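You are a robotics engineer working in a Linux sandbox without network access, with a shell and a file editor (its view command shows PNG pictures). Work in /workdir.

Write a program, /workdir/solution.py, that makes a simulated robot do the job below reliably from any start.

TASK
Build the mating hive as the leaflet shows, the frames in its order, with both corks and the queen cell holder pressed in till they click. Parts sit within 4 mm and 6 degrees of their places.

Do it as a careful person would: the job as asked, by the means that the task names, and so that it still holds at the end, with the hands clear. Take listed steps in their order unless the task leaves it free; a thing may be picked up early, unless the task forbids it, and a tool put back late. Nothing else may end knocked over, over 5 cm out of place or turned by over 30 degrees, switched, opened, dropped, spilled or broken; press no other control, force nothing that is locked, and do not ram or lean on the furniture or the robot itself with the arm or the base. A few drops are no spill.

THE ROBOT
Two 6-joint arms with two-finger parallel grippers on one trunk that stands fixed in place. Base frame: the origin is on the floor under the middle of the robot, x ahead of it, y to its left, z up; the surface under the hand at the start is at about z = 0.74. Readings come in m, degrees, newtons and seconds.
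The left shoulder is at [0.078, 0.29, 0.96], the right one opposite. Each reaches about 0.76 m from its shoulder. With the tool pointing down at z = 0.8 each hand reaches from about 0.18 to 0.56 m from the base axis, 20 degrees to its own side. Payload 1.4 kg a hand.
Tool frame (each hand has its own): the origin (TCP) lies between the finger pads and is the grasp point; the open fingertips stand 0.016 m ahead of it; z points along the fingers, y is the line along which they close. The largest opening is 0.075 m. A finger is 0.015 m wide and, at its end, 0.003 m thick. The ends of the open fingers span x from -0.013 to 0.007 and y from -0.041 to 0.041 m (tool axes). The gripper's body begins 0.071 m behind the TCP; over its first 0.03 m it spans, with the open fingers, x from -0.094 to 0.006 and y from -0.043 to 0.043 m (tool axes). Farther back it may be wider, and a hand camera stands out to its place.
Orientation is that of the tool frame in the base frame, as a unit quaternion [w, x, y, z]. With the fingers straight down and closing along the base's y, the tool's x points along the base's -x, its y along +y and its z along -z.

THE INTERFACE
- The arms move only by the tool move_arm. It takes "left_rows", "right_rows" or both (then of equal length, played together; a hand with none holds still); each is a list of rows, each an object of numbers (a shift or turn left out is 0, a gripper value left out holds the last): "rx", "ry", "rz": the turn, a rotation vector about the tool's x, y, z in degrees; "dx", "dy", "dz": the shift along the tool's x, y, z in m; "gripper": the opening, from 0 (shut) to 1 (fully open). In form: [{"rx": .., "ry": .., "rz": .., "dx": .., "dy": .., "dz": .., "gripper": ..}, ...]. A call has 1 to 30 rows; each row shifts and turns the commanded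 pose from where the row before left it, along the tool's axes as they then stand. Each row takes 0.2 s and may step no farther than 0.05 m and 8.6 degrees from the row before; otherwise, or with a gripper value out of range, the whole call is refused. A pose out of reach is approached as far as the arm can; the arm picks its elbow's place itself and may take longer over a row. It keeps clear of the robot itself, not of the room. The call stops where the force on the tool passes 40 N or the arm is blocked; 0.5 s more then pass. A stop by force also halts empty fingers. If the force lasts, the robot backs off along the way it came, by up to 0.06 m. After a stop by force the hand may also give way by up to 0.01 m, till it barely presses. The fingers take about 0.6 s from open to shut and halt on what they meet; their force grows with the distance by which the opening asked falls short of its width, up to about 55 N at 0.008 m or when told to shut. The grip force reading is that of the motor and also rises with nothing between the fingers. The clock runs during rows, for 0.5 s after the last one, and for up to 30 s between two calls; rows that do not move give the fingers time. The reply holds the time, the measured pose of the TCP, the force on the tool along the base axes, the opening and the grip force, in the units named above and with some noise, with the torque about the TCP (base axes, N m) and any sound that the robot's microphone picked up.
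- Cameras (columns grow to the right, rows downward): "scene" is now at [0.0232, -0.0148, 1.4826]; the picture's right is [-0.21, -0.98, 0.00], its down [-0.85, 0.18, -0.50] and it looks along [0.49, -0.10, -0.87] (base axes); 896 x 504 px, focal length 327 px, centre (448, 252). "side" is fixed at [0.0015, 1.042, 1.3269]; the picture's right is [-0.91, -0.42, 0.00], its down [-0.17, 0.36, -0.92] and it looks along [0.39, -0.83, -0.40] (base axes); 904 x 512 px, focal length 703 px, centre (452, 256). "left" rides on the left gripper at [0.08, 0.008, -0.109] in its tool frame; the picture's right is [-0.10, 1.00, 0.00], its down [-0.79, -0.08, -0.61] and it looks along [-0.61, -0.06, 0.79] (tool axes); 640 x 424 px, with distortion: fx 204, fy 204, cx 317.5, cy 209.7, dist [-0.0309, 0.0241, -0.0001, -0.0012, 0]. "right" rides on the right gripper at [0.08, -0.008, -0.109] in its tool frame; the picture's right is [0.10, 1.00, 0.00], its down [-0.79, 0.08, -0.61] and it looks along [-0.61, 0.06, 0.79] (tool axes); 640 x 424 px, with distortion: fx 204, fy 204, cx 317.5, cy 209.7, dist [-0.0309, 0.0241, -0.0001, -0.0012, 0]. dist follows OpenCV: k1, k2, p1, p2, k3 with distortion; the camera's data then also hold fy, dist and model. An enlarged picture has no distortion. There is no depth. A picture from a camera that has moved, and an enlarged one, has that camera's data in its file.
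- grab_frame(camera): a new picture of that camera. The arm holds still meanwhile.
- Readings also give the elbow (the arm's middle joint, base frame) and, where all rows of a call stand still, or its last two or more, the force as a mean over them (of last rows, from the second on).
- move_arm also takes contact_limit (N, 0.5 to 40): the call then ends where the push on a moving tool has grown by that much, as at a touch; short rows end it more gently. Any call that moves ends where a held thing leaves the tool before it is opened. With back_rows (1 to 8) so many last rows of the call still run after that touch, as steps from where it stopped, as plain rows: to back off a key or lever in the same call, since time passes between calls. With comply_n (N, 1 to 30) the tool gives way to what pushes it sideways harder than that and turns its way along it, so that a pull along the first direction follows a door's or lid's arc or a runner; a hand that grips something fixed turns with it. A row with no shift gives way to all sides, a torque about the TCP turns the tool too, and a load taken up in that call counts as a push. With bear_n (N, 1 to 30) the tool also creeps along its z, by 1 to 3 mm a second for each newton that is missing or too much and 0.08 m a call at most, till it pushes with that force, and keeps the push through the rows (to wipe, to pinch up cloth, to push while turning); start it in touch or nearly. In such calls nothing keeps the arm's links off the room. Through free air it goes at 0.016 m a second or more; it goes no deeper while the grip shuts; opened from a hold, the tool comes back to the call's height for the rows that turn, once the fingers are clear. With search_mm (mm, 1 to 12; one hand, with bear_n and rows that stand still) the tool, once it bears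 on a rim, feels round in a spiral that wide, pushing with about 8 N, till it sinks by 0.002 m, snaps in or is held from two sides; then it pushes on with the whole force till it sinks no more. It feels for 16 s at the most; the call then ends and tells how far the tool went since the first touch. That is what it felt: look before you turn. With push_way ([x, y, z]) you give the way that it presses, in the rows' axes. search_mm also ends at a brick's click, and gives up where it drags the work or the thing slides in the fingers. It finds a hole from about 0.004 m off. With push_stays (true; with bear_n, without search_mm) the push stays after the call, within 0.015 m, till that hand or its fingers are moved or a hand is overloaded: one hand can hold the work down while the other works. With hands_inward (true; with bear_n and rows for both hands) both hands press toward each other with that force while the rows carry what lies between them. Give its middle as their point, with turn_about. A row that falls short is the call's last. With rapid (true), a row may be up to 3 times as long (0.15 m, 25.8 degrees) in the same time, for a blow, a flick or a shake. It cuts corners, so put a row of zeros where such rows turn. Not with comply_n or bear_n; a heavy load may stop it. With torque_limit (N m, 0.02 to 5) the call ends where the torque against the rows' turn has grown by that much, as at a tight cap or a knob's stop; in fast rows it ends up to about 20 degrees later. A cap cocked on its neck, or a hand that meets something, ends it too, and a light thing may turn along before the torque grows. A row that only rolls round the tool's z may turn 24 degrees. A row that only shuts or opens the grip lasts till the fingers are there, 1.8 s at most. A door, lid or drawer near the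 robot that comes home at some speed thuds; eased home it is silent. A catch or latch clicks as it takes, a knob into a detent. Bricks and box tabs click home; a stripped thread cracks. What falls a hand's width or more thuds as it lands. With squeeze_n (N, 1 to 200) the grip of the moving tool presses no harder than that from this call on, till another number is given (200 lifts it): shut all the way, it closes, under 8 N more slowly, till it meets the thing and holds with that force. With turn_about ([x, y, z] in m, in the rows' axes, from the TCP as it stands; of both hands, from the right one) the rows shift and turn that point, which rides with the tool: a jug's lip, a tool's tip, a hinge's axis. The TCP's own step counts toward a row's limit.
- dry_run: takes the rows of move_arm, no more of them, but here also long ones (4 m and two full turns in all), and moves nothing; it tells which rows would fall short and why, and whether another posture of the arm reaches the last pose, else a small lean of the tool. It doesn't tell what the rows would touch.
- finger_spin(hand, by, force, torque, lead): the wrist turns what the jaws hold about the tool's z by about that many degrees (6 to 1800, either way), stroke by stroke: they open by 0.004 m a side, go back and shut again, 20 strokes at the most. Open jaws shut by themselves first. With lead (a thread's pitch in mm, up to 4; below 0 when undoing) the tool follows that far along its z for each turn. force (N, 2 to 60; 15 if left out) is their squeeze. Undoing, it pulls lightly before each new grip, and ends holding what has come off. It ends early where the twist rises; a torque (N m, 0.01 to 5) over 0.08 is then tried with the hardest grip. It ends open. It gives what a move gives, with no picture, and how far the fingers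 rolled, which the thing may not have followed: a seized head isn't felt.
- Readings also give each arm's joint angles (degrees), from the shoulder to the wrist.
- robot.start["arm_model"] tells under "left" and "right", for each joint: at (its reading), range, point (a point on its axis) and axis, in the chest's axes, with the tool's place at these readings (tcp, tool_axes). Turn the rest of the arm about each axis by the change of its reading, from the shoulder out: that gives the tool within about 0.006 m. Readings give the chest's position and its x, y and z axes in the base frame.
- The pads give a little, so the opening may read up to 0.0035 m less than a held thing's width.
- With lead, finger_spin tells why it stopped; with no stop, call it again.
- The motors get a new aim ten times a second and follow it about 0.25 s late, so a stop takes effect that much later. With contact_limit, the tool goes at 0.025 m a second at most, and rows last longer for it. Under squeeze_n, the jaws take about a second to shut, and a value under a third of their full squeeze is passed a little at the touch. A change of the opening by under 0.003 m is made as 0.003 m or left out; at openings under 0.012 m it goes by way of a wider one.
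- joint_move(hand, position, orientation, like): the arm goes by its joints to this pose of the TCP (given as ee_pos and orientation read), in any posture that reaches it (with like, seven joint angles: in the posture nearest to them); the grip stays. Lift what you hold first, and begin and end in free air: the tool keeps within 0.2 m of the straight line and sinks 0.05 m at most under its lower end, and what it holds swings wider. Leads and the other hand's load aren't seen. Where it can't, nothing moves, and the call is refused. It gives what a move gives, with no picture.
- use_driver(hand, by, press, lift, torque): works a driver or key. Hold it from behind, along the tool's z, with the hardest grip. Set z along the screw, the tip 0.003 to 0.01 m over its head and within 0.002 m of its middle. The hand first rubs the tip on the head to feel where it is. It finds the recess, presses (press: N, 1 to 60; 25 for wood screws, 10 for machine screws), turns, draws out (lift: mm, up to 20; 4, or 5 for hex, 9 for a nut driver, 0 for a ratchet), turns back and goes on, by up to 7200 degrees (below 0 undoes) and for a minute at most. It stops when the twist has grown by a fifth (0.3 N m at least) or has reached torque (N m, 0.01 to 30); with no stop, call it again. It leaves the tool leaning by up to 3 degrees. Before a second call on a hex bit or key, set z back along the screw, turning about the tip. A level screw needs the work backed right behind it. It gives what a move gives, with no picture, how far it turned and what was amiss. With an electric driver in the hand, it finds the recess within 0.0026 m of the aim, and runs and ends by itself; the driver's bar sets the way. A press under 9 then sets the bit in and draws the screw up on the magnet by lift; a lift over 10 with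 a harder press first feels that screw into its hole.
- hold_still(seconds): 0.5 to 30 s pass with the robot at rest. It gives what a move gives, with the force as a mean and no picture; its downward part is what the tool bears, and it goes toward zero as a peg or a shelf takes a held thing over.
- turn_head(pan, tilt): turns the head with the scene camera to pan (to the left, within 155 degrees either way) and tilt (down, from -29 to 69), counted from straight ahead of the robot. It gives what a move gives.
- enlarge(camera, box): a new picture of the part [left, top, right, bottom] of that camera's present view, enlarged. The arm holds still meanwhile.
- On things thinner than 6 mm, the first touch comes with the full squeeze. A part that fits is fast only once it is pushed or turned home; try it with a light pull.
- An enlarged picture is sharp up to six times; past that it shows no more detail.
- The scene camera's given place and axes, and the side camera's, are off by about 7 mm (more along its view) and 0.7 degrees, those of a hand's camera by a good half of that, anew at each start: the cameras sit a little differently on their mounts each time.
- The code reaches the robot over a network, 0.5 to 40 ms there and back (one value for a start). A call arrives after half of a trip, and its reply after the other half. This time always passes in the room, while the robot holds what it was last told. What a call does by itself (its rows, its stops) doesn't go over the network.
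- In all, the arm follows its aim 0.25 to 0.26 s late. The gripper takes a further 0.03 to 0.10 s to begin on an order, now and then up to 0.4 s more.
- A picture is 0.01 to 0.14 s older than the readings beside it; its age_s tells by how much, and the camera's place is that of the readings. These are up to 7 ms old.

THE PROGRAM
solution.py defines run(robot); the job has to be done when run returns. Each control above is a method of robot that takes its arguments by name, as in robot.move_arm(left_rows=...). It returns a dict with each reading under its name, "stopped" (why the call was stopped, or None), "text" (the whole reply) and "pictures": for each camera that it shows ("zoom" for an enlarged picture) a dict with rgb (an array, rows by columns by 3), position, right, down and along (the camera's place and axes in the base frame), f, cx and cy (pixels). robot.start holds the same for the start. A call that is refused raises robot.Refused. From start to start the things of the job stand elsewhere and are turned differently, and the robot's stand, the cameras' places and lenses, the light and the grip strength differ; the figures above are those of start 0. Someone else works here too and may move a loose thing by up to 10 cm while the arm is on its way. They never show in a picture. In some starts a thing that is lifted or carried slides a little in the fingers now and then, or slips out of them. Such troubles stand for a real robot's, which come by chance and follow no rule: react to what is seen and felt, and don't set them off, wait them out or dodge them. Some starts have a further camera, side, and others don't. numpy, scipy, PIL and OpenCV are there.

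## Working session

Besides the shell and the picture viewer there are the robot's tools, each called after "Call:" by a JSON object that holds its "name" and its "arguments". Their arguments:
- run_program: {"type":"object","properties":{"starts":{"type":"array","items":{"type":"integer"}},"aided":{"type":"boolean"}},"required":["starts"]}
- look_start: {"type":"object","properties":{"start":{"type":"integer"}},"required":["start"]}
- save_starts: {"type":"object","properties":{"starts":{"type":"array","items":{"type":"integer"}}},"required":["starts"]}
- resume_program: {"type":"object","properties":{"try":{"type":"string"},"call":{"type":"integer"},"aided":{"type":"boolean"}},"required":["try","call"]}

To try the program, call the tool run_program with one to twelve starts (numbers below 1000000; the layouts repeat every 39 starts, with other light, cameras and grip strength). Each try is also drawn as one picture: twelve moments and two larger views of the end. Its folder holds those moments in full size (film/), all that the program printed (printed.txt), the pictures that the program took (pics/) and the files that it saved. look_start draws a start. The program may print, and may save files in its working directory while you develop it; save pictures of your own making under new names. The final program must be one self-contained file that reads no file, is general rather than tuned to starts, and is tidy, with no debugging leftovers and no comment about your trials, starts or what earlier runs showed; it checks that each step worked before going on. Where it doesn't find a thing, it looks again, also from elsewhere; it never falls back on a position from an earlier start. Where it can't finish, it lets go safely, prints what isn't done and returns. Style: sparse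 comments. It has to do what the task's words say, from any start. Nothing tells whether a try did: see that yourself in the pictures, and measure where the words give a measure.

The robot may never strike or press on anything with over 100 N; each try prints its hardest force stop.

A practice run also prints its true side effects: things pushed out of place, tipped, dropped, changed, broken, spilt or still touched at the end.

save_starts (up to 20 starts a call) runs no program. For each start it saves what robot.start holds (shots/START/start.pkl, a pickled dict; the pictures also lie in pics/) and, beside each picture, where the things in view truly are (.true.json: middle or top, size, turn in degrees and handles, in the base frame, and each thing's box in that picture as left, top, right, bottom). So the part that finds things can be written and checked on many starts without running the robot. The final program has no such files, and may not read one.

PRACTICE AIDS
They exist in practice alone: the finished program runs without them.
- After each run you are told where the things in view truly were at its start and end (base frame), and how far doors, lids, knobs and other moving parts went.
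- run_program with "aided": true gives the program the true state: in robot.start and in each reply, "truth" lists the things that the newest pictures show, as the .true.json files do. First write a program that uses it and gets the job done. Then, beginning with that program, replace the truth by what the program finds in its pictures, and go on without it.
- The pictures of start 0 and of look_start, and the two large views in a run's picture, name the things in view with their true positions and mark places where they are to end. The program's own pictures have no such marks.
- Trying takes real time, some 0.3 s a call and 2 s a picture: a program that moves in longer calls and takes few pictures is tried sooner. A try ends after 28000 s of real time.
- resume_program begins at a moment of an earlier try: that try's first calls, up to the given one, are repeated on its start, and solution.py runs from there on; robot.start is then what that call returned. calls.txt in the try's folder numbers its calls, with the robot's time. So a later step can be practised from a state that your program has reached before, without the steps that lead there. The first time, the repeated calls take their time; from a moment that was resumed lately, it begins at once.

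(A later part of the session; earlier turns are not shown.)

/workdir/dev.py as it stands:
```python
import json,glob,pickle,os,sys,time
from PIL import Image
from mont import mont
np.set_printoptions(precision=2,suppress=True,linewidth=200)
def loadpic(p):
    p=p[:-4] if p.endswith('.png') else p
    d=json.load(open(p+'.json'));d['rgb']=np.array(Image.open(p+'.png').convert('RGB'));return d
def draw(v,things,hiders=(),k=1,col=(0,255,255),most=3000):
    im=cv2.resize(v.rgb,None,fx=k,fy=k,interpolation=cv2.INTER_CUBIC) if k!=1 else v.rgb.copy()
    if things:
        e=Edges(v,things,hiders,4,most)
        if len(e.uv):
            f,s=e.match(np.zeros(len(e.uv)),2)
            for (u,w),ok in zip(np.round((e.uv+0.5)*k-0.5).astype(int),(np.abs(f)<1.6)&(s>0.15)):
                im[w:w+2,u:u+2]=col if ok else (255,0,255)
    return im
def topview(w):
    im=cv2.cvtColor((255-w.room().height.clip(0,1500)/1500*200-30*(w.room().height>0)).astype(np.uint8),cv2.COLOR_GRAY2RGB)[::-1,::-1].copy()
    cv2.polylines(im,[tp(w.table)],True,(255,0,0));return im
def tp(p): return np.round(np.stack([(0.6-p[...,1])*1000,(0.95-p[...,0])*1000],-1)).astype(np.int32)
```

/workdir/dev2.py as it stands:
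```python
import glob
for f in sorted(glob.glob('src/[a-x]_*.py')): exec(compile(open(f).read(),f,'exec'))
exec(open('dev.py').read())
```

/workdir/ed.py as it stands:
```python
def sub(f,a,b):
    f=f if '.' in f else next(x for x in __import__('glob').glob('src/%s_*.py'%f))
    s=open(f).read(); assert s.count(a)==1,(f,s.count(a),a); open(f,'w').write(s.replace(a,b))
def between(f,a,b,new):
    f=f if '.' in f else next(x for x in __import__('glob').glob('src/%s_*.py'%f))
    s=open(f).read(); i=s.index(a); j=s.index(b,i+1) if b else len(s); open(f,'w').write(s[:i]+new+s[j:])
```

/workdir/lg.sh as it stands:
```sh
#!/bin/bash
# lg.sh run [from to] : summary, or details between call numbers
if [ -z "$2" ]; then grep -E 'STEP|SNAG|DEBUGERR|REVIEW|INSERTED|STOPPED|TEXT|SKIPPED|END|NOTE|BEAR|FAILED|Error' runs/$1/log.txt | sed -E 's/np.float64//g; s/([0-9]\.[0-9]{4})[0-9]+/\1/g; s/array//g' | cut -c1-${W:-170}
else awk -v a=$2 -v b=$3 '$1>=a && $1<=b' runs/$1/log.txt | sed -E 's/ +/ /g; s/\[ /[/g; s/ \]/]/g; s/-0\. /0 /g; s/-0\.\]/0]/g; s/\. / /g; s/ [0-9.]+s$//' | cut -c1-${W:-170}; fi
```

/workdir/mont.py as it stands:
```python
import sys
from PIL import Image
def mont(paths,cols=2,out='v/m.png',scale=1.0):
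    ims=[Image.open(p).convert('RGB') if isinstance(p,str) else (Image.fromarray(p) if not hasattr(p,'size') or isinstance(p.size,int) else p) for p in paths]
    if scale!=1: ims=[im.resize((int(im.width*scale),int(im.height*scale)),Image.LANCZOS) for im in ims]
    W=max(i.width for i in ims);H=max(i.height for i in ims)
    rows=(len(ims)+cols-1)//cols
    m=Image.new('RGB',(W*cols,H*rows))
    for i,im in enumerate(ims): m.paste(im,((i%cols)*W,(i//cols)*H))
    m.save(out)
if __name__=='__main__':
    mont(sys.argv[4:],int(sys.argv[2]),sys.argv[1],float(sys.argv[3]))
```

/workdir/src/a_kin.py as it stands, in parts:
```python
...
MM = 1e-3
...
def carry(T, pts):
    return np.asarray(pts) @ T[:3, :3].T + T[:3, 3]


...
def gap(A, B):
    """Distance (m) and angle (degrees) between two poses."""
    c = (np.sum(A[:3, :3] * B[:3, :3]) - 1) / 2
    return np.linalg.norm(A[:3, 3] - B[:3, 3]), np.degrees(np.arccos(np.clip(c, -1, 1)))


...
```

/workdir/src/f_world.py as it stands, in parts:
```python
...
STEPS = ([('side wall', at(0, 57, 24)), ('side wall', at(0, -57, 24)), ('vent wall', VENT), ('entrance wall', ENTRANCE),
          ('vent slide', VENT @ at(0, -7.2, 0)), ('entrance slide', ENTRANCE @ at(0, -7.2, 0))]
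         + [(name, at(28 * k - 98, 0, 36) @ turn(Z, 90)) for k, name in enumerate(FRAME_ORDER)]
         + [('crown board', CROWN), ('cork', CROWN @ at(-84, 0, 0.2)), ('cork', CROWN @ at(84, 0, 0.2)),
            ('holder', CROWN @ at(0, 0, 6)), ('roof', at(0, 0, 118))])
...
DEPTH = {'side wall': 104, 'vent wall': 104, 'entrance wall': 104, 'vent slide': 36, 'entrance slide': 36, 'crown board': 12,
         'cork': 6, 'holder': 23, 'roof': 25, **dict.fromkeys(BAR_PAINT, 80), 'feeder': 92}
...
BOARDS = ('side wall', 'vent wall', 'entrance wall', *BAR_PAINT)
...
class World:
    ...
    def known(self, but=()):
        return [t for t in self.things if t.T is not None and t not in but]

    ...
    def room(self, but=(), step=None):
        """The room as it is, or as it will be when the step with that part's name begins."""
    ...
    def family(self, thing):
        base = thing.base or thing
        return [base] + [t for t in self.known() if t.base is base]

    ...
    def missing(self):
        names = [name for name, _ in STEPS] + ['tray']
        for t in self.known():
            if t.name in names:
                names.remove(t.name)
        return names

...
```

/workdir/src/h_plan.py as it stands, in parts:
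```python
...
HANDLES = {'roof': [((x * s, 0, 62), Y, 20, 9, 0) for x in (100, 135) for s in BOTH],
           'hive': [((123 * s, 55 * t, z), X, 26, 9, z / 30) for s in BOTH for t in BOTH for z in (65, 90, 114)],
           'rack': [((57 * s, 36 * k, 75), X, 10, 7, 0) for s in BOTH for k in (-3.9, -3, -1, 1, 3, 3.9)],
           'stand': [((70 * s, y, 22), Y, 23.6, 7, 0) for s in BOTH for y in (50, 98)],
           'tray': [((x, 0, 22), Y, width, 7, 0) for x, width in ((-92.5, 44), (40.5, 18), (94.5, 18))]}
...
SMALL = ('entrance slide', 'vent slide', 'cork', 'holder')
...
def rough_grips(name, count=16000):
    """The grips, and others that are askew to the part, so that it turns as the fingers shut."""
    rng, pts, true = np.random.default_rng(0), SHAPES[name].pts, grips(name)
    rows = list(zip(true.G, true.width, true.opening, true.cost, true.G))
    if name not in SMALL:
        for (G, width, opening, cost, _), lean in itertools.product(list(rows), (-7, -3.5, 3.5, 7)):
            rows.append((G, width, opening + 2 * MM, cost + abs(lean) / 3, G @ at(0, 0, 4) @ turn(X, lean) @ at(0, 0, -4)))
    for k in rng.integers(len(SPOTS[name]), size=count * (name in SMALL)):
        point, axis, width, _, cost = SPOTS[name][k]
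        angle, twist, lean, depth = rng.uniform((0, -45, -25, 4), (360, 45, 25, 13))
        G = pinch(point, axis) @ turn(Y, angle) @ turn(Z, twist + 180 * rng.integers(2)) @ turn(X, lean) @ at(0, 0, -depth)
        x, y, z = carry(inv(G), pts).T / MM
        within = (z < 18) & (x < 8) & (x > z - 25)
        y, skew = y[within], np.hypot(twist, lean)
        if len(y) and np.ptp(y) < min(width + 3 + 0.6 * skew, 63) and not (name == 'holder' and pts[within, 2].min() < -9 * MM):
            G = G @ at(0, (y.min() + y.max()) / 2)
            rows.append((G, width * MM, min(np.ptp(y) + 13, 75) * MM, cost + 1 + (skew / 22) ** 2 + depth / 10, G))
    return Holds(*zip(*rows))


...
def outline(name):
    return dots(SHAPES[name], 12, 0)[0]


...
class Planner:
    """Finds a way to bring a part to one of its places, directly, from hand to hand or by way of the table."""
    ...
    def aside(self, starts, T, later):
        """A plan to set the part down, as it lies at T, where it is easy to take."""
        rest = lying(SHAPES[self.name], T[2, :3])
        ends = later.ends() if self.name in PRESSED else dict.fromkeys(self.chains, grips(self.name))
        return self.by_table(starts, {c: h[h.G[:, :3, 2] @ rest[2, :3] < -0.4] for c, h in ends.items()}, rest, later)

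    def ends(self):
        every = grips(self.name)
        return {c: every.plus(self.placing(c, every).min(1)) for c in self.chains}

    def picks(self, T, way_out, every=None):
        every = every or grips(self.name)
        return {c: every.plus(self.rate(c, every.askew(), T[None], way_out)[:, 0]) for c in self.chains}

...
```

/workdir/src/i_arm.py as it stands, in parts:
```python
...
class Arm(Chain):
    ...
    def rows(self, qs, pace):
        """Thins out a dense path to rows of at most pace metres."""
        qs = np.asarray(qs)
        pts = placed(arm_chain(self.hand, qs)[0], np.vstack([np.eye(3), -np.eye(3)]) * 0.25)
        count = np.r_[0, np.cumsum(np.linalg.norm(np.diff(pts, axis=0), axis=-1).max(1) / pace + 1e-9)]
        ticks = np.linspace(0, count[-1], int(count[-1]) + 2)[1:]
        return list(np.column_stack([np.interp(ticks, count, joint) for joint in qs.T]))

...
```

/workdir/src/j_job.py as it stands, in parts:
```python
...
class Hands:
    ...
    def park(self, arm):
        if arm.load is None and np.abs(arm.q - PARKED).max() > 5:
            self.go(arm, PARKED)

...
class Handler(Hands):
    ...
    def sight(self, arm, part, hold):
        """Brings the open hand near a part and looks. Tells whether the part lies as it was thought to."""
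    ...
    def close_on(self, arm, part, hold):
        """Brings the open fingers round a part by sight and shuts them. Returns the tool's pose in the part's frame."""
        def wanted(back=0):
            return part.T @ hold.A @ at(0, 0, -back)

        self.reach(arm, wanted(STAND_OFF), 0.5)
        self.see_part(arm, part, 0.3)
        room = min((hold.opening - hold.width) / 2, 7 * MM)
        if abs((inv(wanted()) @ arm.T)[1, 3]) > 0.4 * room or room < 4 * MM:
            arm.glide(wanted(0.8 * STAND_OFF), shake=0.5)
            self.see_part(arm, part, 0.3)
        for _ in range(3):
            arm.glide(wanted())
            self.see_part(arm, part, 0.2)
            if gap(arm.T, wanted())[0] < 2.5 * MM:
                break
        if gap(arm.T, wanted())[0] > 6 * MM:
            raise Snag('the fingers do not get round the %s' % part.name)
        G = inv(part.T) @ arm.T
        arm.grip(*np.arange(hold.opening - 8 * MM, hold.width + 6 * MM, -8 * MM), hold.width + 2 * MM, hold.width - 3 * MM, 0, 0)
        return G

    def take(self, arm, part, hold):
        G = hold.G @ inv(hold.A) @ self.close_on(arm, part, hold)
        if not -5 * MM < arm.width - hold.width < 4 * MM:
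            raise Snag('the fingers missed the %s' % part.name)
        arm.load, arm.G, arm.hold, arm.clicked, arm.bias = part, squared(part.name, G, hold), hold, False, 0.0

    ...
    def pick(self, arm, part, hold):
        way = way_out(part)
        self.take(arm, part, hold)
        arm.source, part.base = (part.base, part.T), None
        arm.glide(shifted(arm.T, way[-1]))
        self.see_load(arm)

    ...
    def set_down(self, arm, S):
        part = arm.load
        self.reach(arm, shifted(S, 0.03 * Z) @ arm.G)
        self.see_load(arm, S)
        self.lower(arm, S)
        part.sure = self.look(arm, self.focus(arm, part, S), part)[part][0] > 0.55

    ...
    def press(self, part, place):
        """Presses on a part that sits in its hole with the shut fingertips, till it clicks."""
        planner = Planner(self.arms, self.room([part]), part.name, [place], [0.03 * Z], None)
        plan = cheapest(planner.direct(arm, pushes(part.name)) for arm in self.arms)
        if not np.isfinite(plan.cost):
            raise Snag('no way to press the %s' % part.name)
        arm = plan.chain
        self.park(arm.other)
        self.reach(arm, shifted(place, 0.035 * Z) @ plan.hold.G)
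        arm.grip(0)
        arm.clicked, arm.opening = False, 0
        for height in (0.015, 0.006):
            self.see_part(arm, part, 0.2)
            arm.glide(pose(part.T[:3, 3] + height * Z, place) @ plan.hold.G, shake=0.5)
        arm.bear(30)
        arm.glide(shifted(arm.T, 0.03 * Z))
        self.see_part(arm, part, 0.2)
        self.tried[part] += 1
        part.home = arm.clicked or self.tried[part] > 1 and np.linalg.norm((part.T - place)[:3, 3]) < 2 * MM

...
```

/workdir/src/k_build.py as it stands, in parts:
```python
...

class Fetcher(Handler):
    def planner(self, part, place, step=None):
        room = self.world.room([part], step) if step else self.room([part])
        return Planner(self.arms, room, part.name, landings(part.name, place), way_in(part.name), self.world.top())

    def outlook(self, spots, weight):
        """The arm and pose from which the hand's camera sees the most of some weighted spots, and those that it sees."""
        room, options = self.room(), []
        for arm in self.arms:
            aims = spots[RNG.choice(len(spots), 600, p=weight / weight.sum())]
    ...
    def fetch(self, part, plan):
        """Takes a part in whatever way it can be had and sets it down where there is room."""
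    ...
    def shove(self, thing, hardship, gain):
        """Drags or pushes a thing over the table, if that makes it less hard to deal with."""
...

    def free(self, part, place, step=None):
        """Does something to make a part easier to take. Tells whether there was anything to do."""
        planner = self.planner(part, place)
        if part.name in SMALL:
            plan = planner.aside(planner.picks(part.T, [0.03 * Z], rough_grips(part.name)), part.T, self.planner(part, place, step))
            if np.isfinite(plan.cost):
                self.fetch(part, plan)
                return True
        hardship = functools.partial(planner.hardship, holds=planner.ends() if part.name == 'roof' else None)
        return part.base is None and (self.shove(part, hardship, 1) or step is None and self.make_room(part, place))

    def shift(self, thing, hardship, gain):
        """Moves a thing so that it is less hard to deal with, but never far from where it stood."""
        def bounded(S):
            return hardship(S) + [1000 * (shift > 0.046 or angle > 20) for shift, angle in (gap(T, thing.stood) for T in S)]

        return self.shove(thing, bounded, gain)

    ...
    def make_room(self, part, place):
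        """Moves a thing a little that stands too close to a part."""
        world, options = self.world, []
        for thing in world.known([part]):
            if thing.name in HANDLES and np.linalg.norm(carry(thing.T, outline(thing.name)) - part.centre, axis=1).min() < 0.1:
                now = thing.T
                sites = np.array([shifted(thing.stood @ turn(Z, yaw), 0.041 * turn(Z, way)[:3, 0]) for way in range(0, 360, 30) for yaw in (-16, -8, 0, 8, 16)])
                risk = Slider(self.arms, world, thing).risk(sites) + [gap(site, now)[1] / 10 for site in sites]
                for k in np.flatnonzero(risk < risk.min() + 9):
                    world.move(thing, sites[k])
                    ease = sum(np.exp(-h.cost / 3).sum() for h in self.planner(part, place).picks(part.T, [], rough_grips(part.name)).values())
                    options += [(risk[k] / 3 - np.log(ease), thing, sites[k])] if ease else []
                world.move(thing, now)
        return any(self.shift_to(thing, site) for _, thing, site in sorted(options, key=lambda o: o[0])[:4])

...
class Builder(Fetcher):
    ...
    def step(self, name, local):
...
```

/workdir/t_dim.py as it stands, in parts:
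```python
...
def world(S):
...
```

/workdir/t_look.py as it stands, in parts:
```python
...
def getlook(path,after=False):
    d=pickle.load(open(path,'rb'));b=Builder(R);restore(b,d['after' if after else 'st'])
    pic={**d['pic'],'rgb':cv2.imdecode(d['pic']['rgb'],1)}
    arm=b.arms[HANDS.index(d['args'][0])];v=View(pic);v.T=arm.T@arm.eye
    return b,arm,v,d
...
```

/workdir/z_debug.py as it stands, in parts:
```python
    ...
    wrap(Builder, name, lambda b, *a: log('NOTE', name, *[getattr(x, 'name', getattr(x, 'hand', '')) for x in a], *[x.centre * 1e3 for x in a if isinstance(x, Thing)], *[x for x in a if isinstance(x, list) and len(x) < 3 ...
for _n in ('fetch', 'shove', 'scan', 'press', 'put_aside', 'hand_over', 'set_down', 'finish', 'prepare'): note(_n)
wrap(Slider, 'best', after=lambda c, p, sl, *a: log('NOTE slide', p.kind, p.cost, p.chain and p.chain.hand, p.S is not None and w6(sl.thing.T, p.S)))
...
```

```bash
cd /workdir && W=200 ./lg.sh 017_start28 76 133 | grep -v DEBUGERR | grep -v "go r"; python3 mont.py /tmp/m.jpg 3 0.6 runs/017_start28/pics/{104,106,108,110,112,133,135,137,157}_zoom.png
```

```text
 76 NOTE search [('vent slide', array([297.8, -402.3, 746.1]), array([-0.1, 0.9, 0.4]), np.True_)] missing []
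 76 PLAN vent slide right hand over 8.5 [0 0.5 40.1] x z [0 -1 -0.3] S [435 -10.2 962.4]
 76 NOTE fetch entrance slide [294.3 -194.3 752.5]
 77 grip r [35.5] ->35.7
 83 glide r err [2.7 4.1 6.6 2.6 -0.6 -0.3] F [-0.4 -10.3 25.]
 85 glide r err [5.9 2.7 5.7 1.8 -1 -0.2] F [-0.2 -12.3 27.2]
 87 glide r err [7.8 3.4 6 2.1 -1.4 -0.4] F [-1.4 -13.1 31.6]
 88 SNAG the fingers do not get round the entrance slide ['sort_out', '<genexpr>', 'free', 'fetch', 'close_on']
 88 RECOVER
 89 TEXT right hand out of reach, approached as far as the arm can: row 1 (row 1: the arm can't take that pose from this posture; short by 0.0 m and 5.0 degrees)
 89 SNAG the right arm falls short ['run', 'recover', 'withdraw', 'grip', 'play']
 89 RECOVER
 90 grip r [36.5] ->36.5
 91 glide r err [-16.9 -3.2 -12.5 0.9 0.5 0] F [-0.5 0.3 -1.8]
 100 NOTE search [] missing []
 100 REVIEW missing [] [('entrance slide', array([281.5, -194.1, 749.]))]
 100 NOTE prepare
 100 NOTE scan 
 100 PLAN vent slide right hand over 8.5 [0 0.5 40.1] x z [0 -1 -0.3] S [435 -10.2 962.4]
 100 NOTE fetch entrance slide [281.5 -194.1 749.]
 101 grip r [38.3] ->38.8
 107 glide r err [5.7 1.8 2.6 0.4 -1 -0.3] F [-1.2 -11.4 26.2]
 109 glide r err [6.1 1.1 2 0 -1.3 -0.5] F [-1.8 -12.4 29.2]
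 111 STOPPED stopped in row 2 (right hand): the force on the tool passed its limit at 42 N (the readings are from after the stop); the commanded pose is now the measured one
 111 SNAG stopped in row 2 (right hand): the force on the tool passed its limit at 42 N (the readings are from after the stop); the commanded pose is now the measured one ['free', 'fetch', 'close_on',
 111 RECOVER
 112 grip r [39.9] ->39.9
 113 glide r err [7.8 8.4 8.8 -0.1 0.3 -0.6] F [0.7 1 -2.]
 122 NOTE search [] missing []
 122 REVIEW missing [] [('entrance slide', array([284.9, -188 , 749.4]))]
 122 NOTE prepare
 122 NOTE scan 
 122 PLAN vent slide right hand over 8.5 [0 0.5 40.1] x z [0 -1 -0.3] S [435 -10.2 962.4]
 122 NOTE fetch entrance slide [284.9 -188 749.4]
 123 grip r [37.9] ->38.8
 129 glide r err [-1.7 0.6 -0.6 -0.1 0.2 0.] F [-1.4 -0.1 1.7]
 131 glide r err [-0.8 0.5 1.7 0.4 -0.1 0.2] F [-1.2 -0.6 2.]
 133 grip r [38 33 0 0.] ->4.9
 133 SNAG the fingers have no sound hold of the entrance slide ['prepare', 'sort_out', '<genexpr>', 'free', 'fetch']
 133 RECOVER
```

View /tmp/m.jpg

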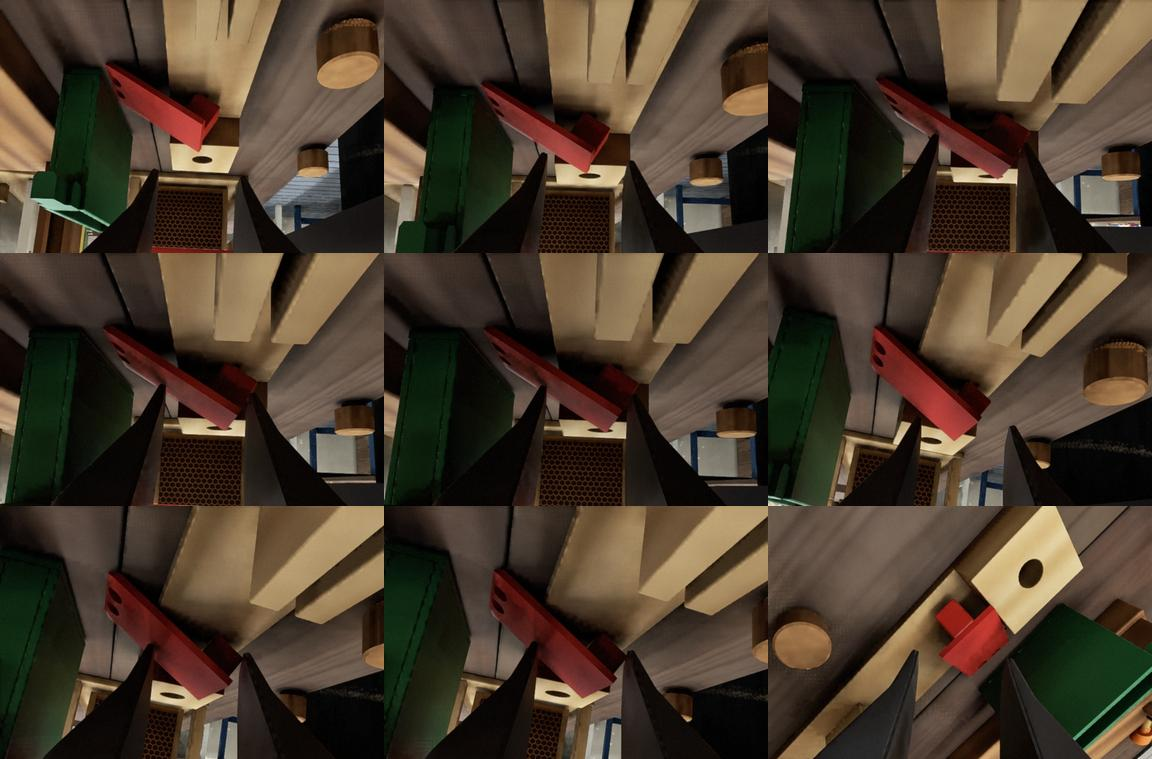

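```bash
cd /workdir && cat t_look.py | head -40; cat t_dry.py; cat ed.py; cat par.sh
```

```text
exec(open('dev2.py').read())
zs=open('z_debug.py').read()
exec(zs[zs.index('def d6'):zs.index('def wrap')]);exec(zs[zs.index('def restore'):zs.index('def load(')])
class R:
    start=pickle.load(open('shots/3/start.pkl','rb'))
def getlook(path,after=False):
    d=pickle.load(open(path,'rb'));b=Builder(R);restore(b,d['after' if after else 'st'])
    pic={**d['pic'],'rgb':cv2.imdecode(d['pic']['rgb'],1)}
    arm=b.arms[HANDS.index(d['args'][0])];v=View(pic);v.T=arm.T@arm.eye
    return b,arm,v,d
def L(run,n,after=True): return getlook('runs/%s/l%04d.pkl'%(run,n),after)
def crop(rgb,x,y,w,h,k=4): return cv2.resize(rgb[y:y+h,x:x+w],None,fx=k,fy=k,interpolation=cv2.INTER_CUBIC)
"""t_dry.py starts [first last] : kinematic run of the executor on saved worlds"""
exec(open('t_plan.py').read().split("if __name__")[0])
import traceback
class R:
    start=pickle.load(open('shots/3/start.pkl','rb')); Refused=KeyboardInterrupt
ST={'calls':0,'pics':0}
def play(self,qs,extra=(STILL,),**o):
    ST['calls']+=(len(qs)+len(extra)+29)//30
    if len(qs): self.aim=self.q=bent(qs[-1])
    for e in extra:
        if 'gripper' in e: self.width=max(e['gripper']*0.075,getattr(self,'expect',0) if e['gripper']==0 and self.opening or self.load is not None else 0)
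    if o: self.aim=self.q=self.solve(shifted(self.T,-0.01*Z))[0][0]
    self.update(); self.clicked|=bool(o)
Arm.play=play
def look(self,arm,pts,target=None,*a,**k):
    ST['pics']+=1
    return {t:(1,100) for t in self.world.things}
Hands.look=look
def overview(self,*a):
    for a in self.arms: self.park(a)
Hands.overview=overview; World.review=lambda *a:None
def scan(self,names):
    for t in self.world.things: t.sure=True
Builder.scan=scan
_co=Builder.close_on
def close_on(self,arm,part,hold,*a,**k):
    arm.expect=hold.width; return _co(self,arm,part,hold,*a,**k)
Builder.close_on=close_on
Handler.see_part=lambda s,a,p,*k:setattr(p,"sure",True)
_pl=Planner.plan;OUT=[]
def plan(self,*a,**k):
    global name
    name=self.name; p=_pl(self,*a,**k)
    if 'easy' not in [f.name for f in traceback.extract_stack()]: OUT.append(desc(p))
    return p
Planner.plan=plan
_fe=Builder.fetch
def fetch(self,part,p):
    OUT.append('FETCH %s %s->%s %s h%.1f'%(part.name,(part.centre[:2]*1e3).round(),(p.S[:2,3]*1e3).round(),desc(p),p.hold.cost)); return _fe(self,part,p)
Builder.fetch=fetch
_be=Slider.best
def best(s,*a):
    p=_be(s,*a);OUT.append(str(p.kind));return p
Slider.best=best
_sh=Builder.shove
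def shove(self,t,h,g):
    T=t.T;r=_sh(self,t,h,g)
    OUT.append('SHOVE %s %s %s %+.0fdeg %.1f>%.1f'%(t.name,(T[:2,3]*1e3).round(),((t.T-T)[:2,3]*1e3).round(),np.degrees(rotvec(t.T@inv(T))[2]),h(T[None])[0],h(t.T[None])[0]) if r else 'noshove %s'%t.name);return r
Builder.shove=shove
_ro=route;RT=[]
def route(*a):
    t=time.time();r=_ro(*a);RT.append((time.time()-t,len(r)));return r
def mk(s):
    b=Builder(R); b.world=mkworld(s)
    for a in b.arms: a.q=a.aim=PARKED; a.update()
    return b
if __name__=='__main__':
  for s in map(int,sys.argv[1].split(',')):
    b=mk(s);hive=b.world["hive"];print('== start',s,hive.T[:2,3].round(3))
    for k,(nm,P) in [(-1,('prepare',None))]+list(enumerate(STEPS)):
        t0=time.time();OUT.clear();ST.update(calls=0,pics=0);err=''
        if k>=0 and not [t for t in b.world.things if t.name==nm and not t.home]: continue
        try:
            if len(sys.argv)>2 and k>=0 and not int(sys.argv[2])<=k<=int(sys.argv[3]): raise KeyError
            b.step(nm,P) if k>=0 else b.prepare()
        except (Snag,KeyError) as e:
            err='FAIL %s @%s'%(e,[f.name for f in traceback.extract_tb(e.__traceback__)][2:]) if isinstance(e,Snag) else None
            part=k>=0 and (next((a.load for a in b.arms if a.load),None) or [t for t in b.world.things if t.name==nm and not t.home][0])
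            for a in b.arms: a.load=None; a.q=a.aim=PARKED; a.update()
            if part: part.T=hive.T@P;part.base=hive;part.home=True
        if k==18 and "m" in os.environ: print(__import__("resource").getrusage(0).ru_maxrss>>10,"MB")
        if err or err=='' and ('v' in os.environ or any(o[:5] in('FETCH','SHOVE') for o in OUT)): print('%-14s'%nm,' > '.join(OUT),ST['calls'],ST['pics'],'%.0fs'%(time.time()-t0),err,flush=True)
def sub(f,a,b):
    f=f if '.' in f else next(x for x in __import__('glob').glob('src/%s_*.py'%f))
    s=open(f).read(); assert s.count(a)==1,(f,s.count(a),a); open(f,'w').write(s.replace(a,b))
def between(f,a,b,new):
    f=f if '.' in f else next(x for x in __import__('glob').glob('src/%s_*.py'%f))
    s=open(f).read(); i=s.index(a); j=s.index(b,i+1) if b else len(s); open(f,'w').write(s[:i]+new+s[j:])
#!/bin/bash
# par.sh script listA listB [args]
s=$1;a=$2;b=$3;shift 3
OMP_NUM_THREADS=1 python3 $s $a "$@" > /tmp/a.txt 2>&1 & OMP_NUM_THREADS=1 python3 $s $b "$@" > /tmp/b.txt 2>&1; wait; cat /tmp/a.txt /tmp/b.txt | sed -E 's/ +/ /g; s/\[ /[/g; s/\. / /g; s/\.\]/]/g'
```

```bash
cd /workdir && cat > t_ease.py <<'E'
exec(open('t_look.py').read())
import glob
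for s in sys.argv[1].split(','):
    f=sorted(glob.glob('runs/017_start%s/l0*.pkl'%s))
    f=[x for x in f if int(x[-8:-4])<60][-1]
    b,arm,v,d=getlook(f,True); w=b.world
    print('==',s,f[-9:],[(t.name,(t.centre*1e3).round(),t.T[2,:3].round(1)) for t in w.known() if t.name in BOARDS and t.base is None], w.missing())
    for p in [t for t in w.known() if t.name in SMALL]:
        def ease(but,rough=False):
            pl=Planner(b.arms,w.room([p]+but),p.name,[],[],None)
            c=np.concatenate([h.cost for h in pl.picks(p.T,[0.03*Z],rough_grips(p.name) if rough else None).values()])
            return '%d/%.1f'%(len(c),c.min() if len(c) else 99)
        near=[t for t in w.known([p]) if t.base is None and np.linalg.norm(carry(t.T,outline(t.name))-p.centre,axis=1).min()<0.08] 
        print('  ',p.name,(p.centre*1e3).round(),p.T[2,:3].round(2),ease([]),'rough',ease([],True),[(t.name,ease(w.family(t))) for t in near if t.name!='leaflet'])
E
./par.sh t_ease.py 28,24,30,20,21,22 26,31,23,25,27,29
```

```text
== 28 l0055.pkl [('feeder', array([336., -169., 780]), array([0., 0., 1]))] ['holder']
 vent slide [208 -376 745] [-0.01 0.93 0.38] 0/99.0 rough 53/2.8 [('tray', '0/99.0')]
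 cork [213 -242 751] [0.02 -0.03 1 ] 25/0.4 rough 187/0.4 [('tray', '36/0.4'), ('entrance slide', '27/0.4')]
 entrance slide [294 -194 753] [-0.02 0.87 0.48] 0/99.0 rough 3/5.1 [('hive', '0/99.0'), ('tray', '5/3.5'), ('feeder', '19/1.2')]
 cork [176 -118 751] [-0.03 0 1 ] 8/2.4 rough 54/2.4 [('tray', '8/2.4')]
== 24 l0052.pkl [('feeder', array([317., 299., 780]), array([-0., 0., 1]))] ['holder']
 cork [201 -223 751] [0.02 0.02 1 ] 19/0.4 rough 177/0.4 [('tray', '35/0.4')]
 cork [259 -436 751] [-0 -0 1] 77/0.4 rough 684/0.4 [('crown board', '77/0.4'), ('vent slide', '80/0.4')]
 vent slide [322 -387 746] [-0.02 0.93 0.38] 72/0.8 rough 255/0.8 [('hive', '72/0.8'), ('tray', '72/0.8'), ('cork', '72/0.8')]
 entrance slide [596 -311 744] [0.03 0.94 0.34] 53/1.1 rough 149/1.1 []
== 30 l0035.pkl [('feeder', array([311., -179., 780]), array([-0., 0., 1]))] ['vent slide']
 cork [342 -38 751] [-0.01 0.01 1 ] 109/0.4 rough 744/0.4 [('rack', '214/0.4'), ('tray', '113/0.4')]
 holder [430 -305 751] [1 -0 0.07] 5/3.1 rough 33/3.1 [('hive', '19/0.7'), ('tray', '11/0.8'), ('entrance slide', '5/3.1')]
 cork [668 -202 750] [-0 0.01 1 ] 8/2.0 rough 46/2.0 [('hive', '18/0.7')]
 entrance slide [334 -325 748] [0.03 0.98 0.19] 36/0.8 rough 210/0.8 [('crown board', '36/0.8'), ('tray', '62/0.8')]
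== 20 l0055.pkl [] ['holder']
 entrance slide [269 -370 745] [-0 0.93 0.37] 97/0.8 rough 372/0.8 [('tray', '106/0.8'), ('cork', '98/0.8'), ('vent slide', '97/0.8')]
 cork [257 -72 750] [0.01 0.02 1 ] 57/0.4 rough 306/0.4 [('rack', '125/0.4'), ('tray', '67/0.4')]
 cork [263 -312 751] [-0 -0.01 1 ] 78/0.4 rough 583/0.4 [('entrance slide', '84/0.4'), ('tray', '97/0.4')]
 vent slide [360 -371 745] [-0.02 0.93 0.38] 23/0.8 rough 163/0.8 [('hive', '59/0.8'), ('entrance slide', '23/0.8'), ('tray', '23/0.8')]
== 21 l0033.pkl [] []
 entrance slide [315 -457 745] [-0 0.93 0.37] 42/0.8 rough 242/0.8 [('hive', '116/0.8'), ('tray', '42/0.8'), ('cork', '42/0.8')]
 cork [241 -461 751] [0.01 -0.01 1 ] 70/0.4 rough 457/0.4 [('tray', '77/0.4'), ('entrance slide', '77/0.4')]
 vent slide [225 -253 749] [-0.02 0.97 0.23] 11/1.5 rough 36/1.5 [('tray', '43/0.8')]
 cork [569 -402 750] [-0.01 0.01 1 ] 30/1.2 rough 197/1.2 [('hive', '75/0.4')]
 holder [183 32 750] [0.99 -0.02 0.16] 0/99.0 rough 0/99.0 [('rack', '10/1.5')]
== 22 l0033.pkl [] []
 cork [228 -127 751] [0.02 -0.01 1 ] 46/0.4 rough 191/0.4 [('rack', '72/0.4'), ('tray', '53/0.4'), ('entrance slide', '49/0.4')]
 entrance slide [243 -217 745] [0.01 0.93 0.37] 15/0.8 rough 77/0.8 [('tray', '29/0.8'), ('vent slide', '15/0.8')]
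 holder [563 -271 750] [0.99 0.01 0.15] 9/0.7 rough 52/0.7 [('hive', '27/0.7'), ('cork', '9/0.7')]
 cork [578 -335 750] [0 -0.01 1 ] 41/0.4 rough 269/0.4 [('hive', '89/0.4'), ('holder', '41/0.4')]
 vent slide [237 -298 746] [-0.01 0.92 0.39] 56/0.8 rough 165/0.8 [('tray', '56/0.8'), ('entrance slide', '60/0.8')]
== 26 l0033.pkl [] []
 cork [301 -47 750] [-0 0 1] 42/0.4 rough 240/0.4 [('hive', '91/0.4'), ('rack', '111/0.4'), ('tray', '55/0.4')]
 holder [566 -130 750] [0.99 0.01 0.1 ] 6/0.8 rough 35/0.8 [('hive', '10/0.8'), ('vent slide', '6/0.8')]
 cork [329 -369 751] [0.01 -0 1 ] 69/0.4 rough 520/0.4 [('crown board', '69/0.4'), ('hive', '130/0.4'), ('tray', '76/0.4')]
 entrance slide [195 -107 746] [-0.01 0.92 0.38] 0/99.0 rough 29/4.4 [('tray', '2/2.7')]
 vent slide [563 -239 745] [0.01 0.92 0.38] 25/0.8 rough 109/0.8 [('hive', '87/0.8')]
== 31 l0033.pkl [] []
 cork [373 36 751] [0 -0.02 1 ] 193/0.4 rough 1493/0.4 [('tray', '207/0.4')]
 entrance slide [425 -262 745] [0 0.92 0.39] 48/0.8 rough 232/0.8 [('crown board', '48/0.8'), ('tray', '48/0.8'), ('holder', '48/0.8')]
 cork [366 -154 751] [-0.02 0.01 1 ] 147/0.4 rough 1319/0.4 [('tray', '168/0.4')]
 holder [478 -235 750] [1 -0.01 0.06] 4/1.8 rough 8/1.8 [('crown board', '4/1.8'), ('hive', '13/0.7'), ('tray', '4/1.8'), ('entrance slide', '4/1.8')]
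 vent slide [464 -52 753] [0.85 0.53 -0.01] 118/0.9 rough 406/0.9 [('hive', '129/0.9'), ('tray', '199/0.5')]
== 23 l0033.pkl [] []
 entrance slide [226 -180 745] [-0.01 0.92 0.38] 50/0.8 rough 204/0.8 [('crown board', '55/0.8')]
 holder [237 45 751] [1 -0 -0] 21/0.7 rough 92/0.7 [('rack', '22/0.7'), ('tray', '22/0.7')]
 cork [246 255 750] [-0.01 -0 1 ] 8/2.0 rough 36/2.0 [('rack', '110/0.4')]
 cork [492 -318 751] [-0.01 0 1 ] 103/0.4 rough 784/0.4 [('roof', '104/0.4'), ('hive', '143/0.4')]
 vent slide [391 -135 755] [-0.83 0.54 0.13] 136/0.5 rough 486/0.5 [('hive', '148/0.5'), ('tray', '156/0.5')]
== 25 l0033.pkl [] []
 cork [254 -240 751] [0.01 -0.01 1 ] 86/0.4 rough 670/0.4 [('entrance slide', '87/0.4'), ('tray', '95/0.4')]
 entrance slide [325 -267 747] [-0.01 0.98 0.22] 31/1.2 rough 141/1.2 [('cork', '31/1.2'), ('tray', '66/0.8'), ('vent slide', '31/1.2')]
 cork [254 -360 750] [-0.02 -0.01 1 ] 55/0.4 rough 447/0.4 [('tray', '71/0.4')]
 vent slide [367 -367 745] [0.01 0.93 0.37] 38/0.9 rough 149/0.9 [('hive', '82/0.8'), ('tray', '51/0.9')]
 holder [349 -102 750] [0.99 -0.01 0.15] 12/0.7 rough 49/0.7 [('hive', '35/0.7'), ('rack', '18/0.7'), ('tray', '15/0.7')]
== 27 l0040.pkl [] ['cork']
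 vent slide [247 -158 744] [-0 0.92 0.39] 36/0.8 rough 204/0.8 [('entrance slide', '36/0.8')]
 holder [262 -301 751] [1 0 0.06] 11/0.7 rough 74/0.7 [('crown board', '11/0.7')]
 entrance slide [337 -144 747] [-0.06 0.9 0.44] 48/1.2 rough 266/1.2 [('hive', '48/1.2'), ('vent slide', '48/1.2'), ('tray', '70/0.8')]
 cork [96 -682 752] [1 -0 0] 0/99.0 rough 0/99.0 []
== 29 l0033.pkl [] []
 cork [302 -12 751] [-0.01 -0.02 1 ] 156/0.4 rough 1344/0.4 [('tray', '173/0.4')]
 vent slide [306 -225 748] [0.01 0.98 0.21] 167/0.8 rough 663/0.8 [('crown board', '169/0.8'), ('tray', '167/0.8'), ('entrance slide', '182/0.8')]
 cork [449 -164 751] [-0 -0 1] 34/0.7 rough 286/0.7 [('hive', '143/0.4'), ('tray', '43/0.4'), ('holder', '34/0.7')]
 entrance slide [315 -145 745] [0 0.93 0.37] 120/0.8 rough 549/0.8 [('tray', '125/0.8'), ('vent slide', '126/0.8')]
 holder [436 -240 750] [0.99 0.01 0.16] 14/0.7 rough 132/0.7 [('crown board', '17/0.7'), ('hive', '32/0.7'), ('tray', '15/0.7'), ('cork', '14/0.7')]
```

```bash
cd /workdir && rm -rf src_old7 && cp -r src src_old7 && python3 - <<'E'
from ed import *
between('k','    def free(self, part, place, step=None):','    def shift(self, thing, hardship, gain):','''    def set_aside(self, part, step):
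        """Brings a loose part to a spot where it is easy to take, also at a later step. Tells whether there was a way."""
        place = self.world.place(dict(STEPS)[part.name])
        planner = self.planner(part, place)
        picks = planner.picks(part.T, [0.03 * Z], rough_grips(part.name) if part.name in SMALL else None)
        plan = planner.aside(picks, part.T, self.planner(part, place, step))
        if not np.isfinite(plan.cost):
            return False
        self.park(plan.chain.other)
        if self.sight(plan.chain, part, plan.hold):
            if part.name in SMALL:
                self.fetch(part, plan)
            else:
                self.pick(plan.chain, part, plan.hold)
                self.set_down(plan.chain, plan.S)
        return True

    def blockers(self, part):
        """The loose parts without which a part would be much easier to take."""
        def least(*but):
            picks = Planner(self.arms, self.room([part, *but]), part.name, [], [], None).picks(part.T, [0.03 * Z])
            return min([h.cost[0] for h in picks.values() if len(h)] + [6])

        now = least()
        return [t for t in self.world.known([part, self.world['roof']])
                if now > 3 and t.name in DEPTH and t.base is None and beside(t, part) and least(t) < now - 2.5]

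    def free(self, part, place, step=None):
        """Does something to make a part easier to take. Tells whether there was anything to do."""
        if any(self.set_aside(other, step and other.name) for other in self.blockers(part)):
            return True
        if part.name in SMALL and self.set_aside(part, step):
            return True
        planner = self.planner(part, place)
        hardship = functools.partial(planner.hardship, holds=planner.ends() if part.name == 'roof' else None)
        return part.base is None and (self.shove(part, hardship, 1) or step is None and self.make_room(part, place))

''')
sub('k','''        arm = plan.chain
        self.park(arm.other)
        if not self.sight(arm, part, plan.hold):
            return
        G = self.close_on(arm, part, plan.hold)
''','''        arm = plan.chain
        G = self.close_on(arm, part, plan.hold)
''')
sub('k',"if thing.name in HANDLES and np.linalg.norm(carry(thing.T, outline(thing.name)) - part.centre, axis=1).min() < 0.1:","if thing.name in HANDLES and beside(thing, part):")
sub('k','''class Fetcher(Handler):
''','''def beside(thing, part):
    return np.linalg.norm(carry(thing.T, outline(thing.name)) - part.centre, axis=1).min() < 0.1


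class Fetcher(Handler):
''')
sub('j','''            if gap(arm.T, wanted())[0] < 2.5 * MM:
                break
''','''            if gap(arm.T, wanted())[0] < 2.5 * MM or arm.force[2] > 20:
                break
''')
sub('h','''        within = (z < 18) & (x < 8) & (x > z - 25)
        y, skew = y[within], np.hypot(twist, lean)
''','''        within, deeper = [(z < end) & (x < 8) & (x > z - end - 7) for end in (18, 22)]
        y, wider, skew = y[within], y[deeper], np.hypot(twist, lean)
''')
sub('h','''            rows.append((G, width * MM, min(np.ptp(y) + 13, 75) * MM, cost + 1 + (skew / 22) ** 2 + depth / 10, G))
''','''            cost += 1 + (skew / 22) ** 2 + depth / 10 + (np.ptp(wider) - np.ptp(y)) / 4
            rows.append((G, width * MM, min(np.ptp(y) + 13, 75) * MM, cost, G))
''')
E
sed -i "s/for _n in ('fetch', 'shove',/for _n in ('fetch', 'set_aside', 'shove',/" z_debug.py
grep -n "dict(STEPS)" src/*.py; head -30 t_plan.py; cat dev2.py; W=250 ./lg.sh 017_start27 | grep -v DEBUGERR | head -30
```

```text
src/k_build.py:97:        place = self.world.place(dict(STEPS)[part.name])
src/k_build.py:316:            local = inv(dict(STEPS)[parent.name]) @ local
exec(open('dev2.py').read())
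WS={int(f[3:-4]):pickle.load(open(f,'rb')) for f in glob.glob('ws/*.pkl')}
def mkworld(s):
    w=World();w.things=[Thing(n,SHAPES[n],T) for n,T,b,sure in WS[s]]
    for t,(n,T,b,sure) in zip(w.things,WS[s]): t.base=w[b] if b else None
    w.table=np.load('ws/%d.npy'%s);w.platform.T=pickle.load(open('ws/%d.plat'%s,'rb'))
    if s==18: w['holder'].T=pose((0.181,-0.14,TABLE_Z))@turn(Z,float(os.environ.get('yaw',45)))@lying(SHAPES['holder'],(1,0,.2))
    return w
def gs(h):
    G=h.G;p=carry(G,[0,0,0.008])*1e3
    return '(%d,%d,%d)%s'%(*np.round(p),'xyz'[np.abs(G[:3,1]).argmax()])
def desc(p):
    if not np.isfinite(p.cost): return 'NONE'
    T=p.S@p.hold.G
    return '%s%s %s %.1f'%(p.chain.hand[0].upper(),gs(p.hold),p.kind,p.cost)+(' tilt%.0f t%d r%d'%(np.degrees(np.arccos(min(1,p.S[2,2]))),np.degrees(np.arccos(-T[2,2])),p.chain.solve(pose(way_in(name)[-1])@T)[1][0]) if p.kind=='place' else '')
if __name__=='__main__':
  for s in map(int,sys.argv[1].split(',')):
    w=mkworld(s);chains=[Chain(h) for h in HANDS];hive=w['hive'];print('== start',s,hive.T[:2,3])
    for name,P in STEPS:
        t0=time.time();cands=[t for t in w.things if t.name==name and t.base is not hive]
        if not cands: continue
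        part=cands[0]
        if len(sys.argv)<3 or any(k in name for k in sys.argv[2].split(',')):
          pl=Planner(chains,w.room([part]),name,alike(name,hive.T@P),way_in(name),w.top())
          st=pl.picks(part.T,way_out(part));out=[]
          for _ in range(4):
            p=pl.plan(st);out.append(desc(p))
            if p.kind=='hand over': st={p.taker:Holds([p.take.G],[p.take.width],[p.take.opening],[0])}
            elif p.kind=='set down': st=pl.picks(p.S,[0.03*Z])
            else: break
import glob
for f in sorted(glob.glob('src/[a-x]_*.py')): exec(compile(open(f).read(),f,'exec'))
exec(open('dev.py').read())
  13 NOTE search [('vent slide', ([ 245.8, -158.3,  745.1]), ([0. , 1. , 0.3]), np.True_), ('holder', ([ 262.8, -301.1,  750.4]), ([1. , 0. , 0.1]), np.True_), ('entrance slide', ([ 336.4, -145.8,  745.7]), ([-0.1,  0.9,  0.4]), np.True_), ('tray', (
  33 NOTE prepare
  33 NOTE scan 
  36 NOTE search [('cork', ([  96.4, -682.3,  751.8]), ([ 1., -0.,  0.]), np.True_)] missing ['cork']
  40 NOTE search [('cork', ([767.6, 411.2, 752.1]), ([ 1., -0., -0.]), np.False_)] missing []
  40 NOTE shove cork   [  96.4 -682.3  751.8]
  40 NOTE slide None inf None False
  40 NOTE shove cork   [767.6 411.2 752.1]
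  40 NOTE slide None inf None False
  40 NOTE shove cork   [  96.4 -682.3  751.8]
  40 NOTE slide None inf None False
  40 NOTE shove hive   [ 482.6 -165.2  804. ]
  40 NOTE slide drag 13.1135 left [-42.3  -2.1   0.    0.    0.    0. ]
  64 NOTE search [('cork', ([ 181.9, -649.5,  750.4]), ([ 0., -0.,  1.]), np.False_), ('cork', ([ 583.3, -258.6,  750.4]), ([-0.,  0.,  1.]), np.True_)] missing []
  64 REVIEW missing [] [('hive', ([ 451.2, -161. ,  804. ])), ('entrance slide', ([ 331. , -144.9,  747.1])), ('tray', ([ 357.5, -162.2,  755.5])), ('cork', ([ 181.9, -649.5,  750.4])), ('cork', ([ 583.3, -258.6,  750.4]))]
  64 NOTE shove hive   [ 451.2 -161.   804. ]
  64 NOTE slide push 10.6783 right [-7.1 -5.1  0.  -0.  -0.  -3.1]
  85 NOTE search [('cork', ([ 181.8, -649.7,  750.2]), ([ 0., -0.,  1.]), np.False_)] missing []
  85 REVIEW missing [] [('hive', ([ 448.3, -163.8,  804. ])), ('tray', ([ 354.5, -162.5,  755.5])), ('cork', ([ 181.8, -649.7,  750.2]))]
  85 NOTE shove hive   [ 448.3 -163.8  804. ]
  85 NOTE slide None inf None False
  85 NOTE fetch entrance slide  [ 328.8 -143.5  748. ]
 103 NOTE scan  ['entrance slide']
 110 NOTE search [('entrance slide', ([275. , -94.7, 745.4]), ([-0. ,  0.9,  0.4]), np.True_)] missing []
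 110 FAILED t in ('things', 'platform')}, builder={k: v for k, v in b.__dict__.items() if k not in ('robot', 'world', 'arms', 'tried')},
_pickle.PicklingError: Can't pickle <class '<run_path>.Arm'>: import of module '<run_path>' failed
```

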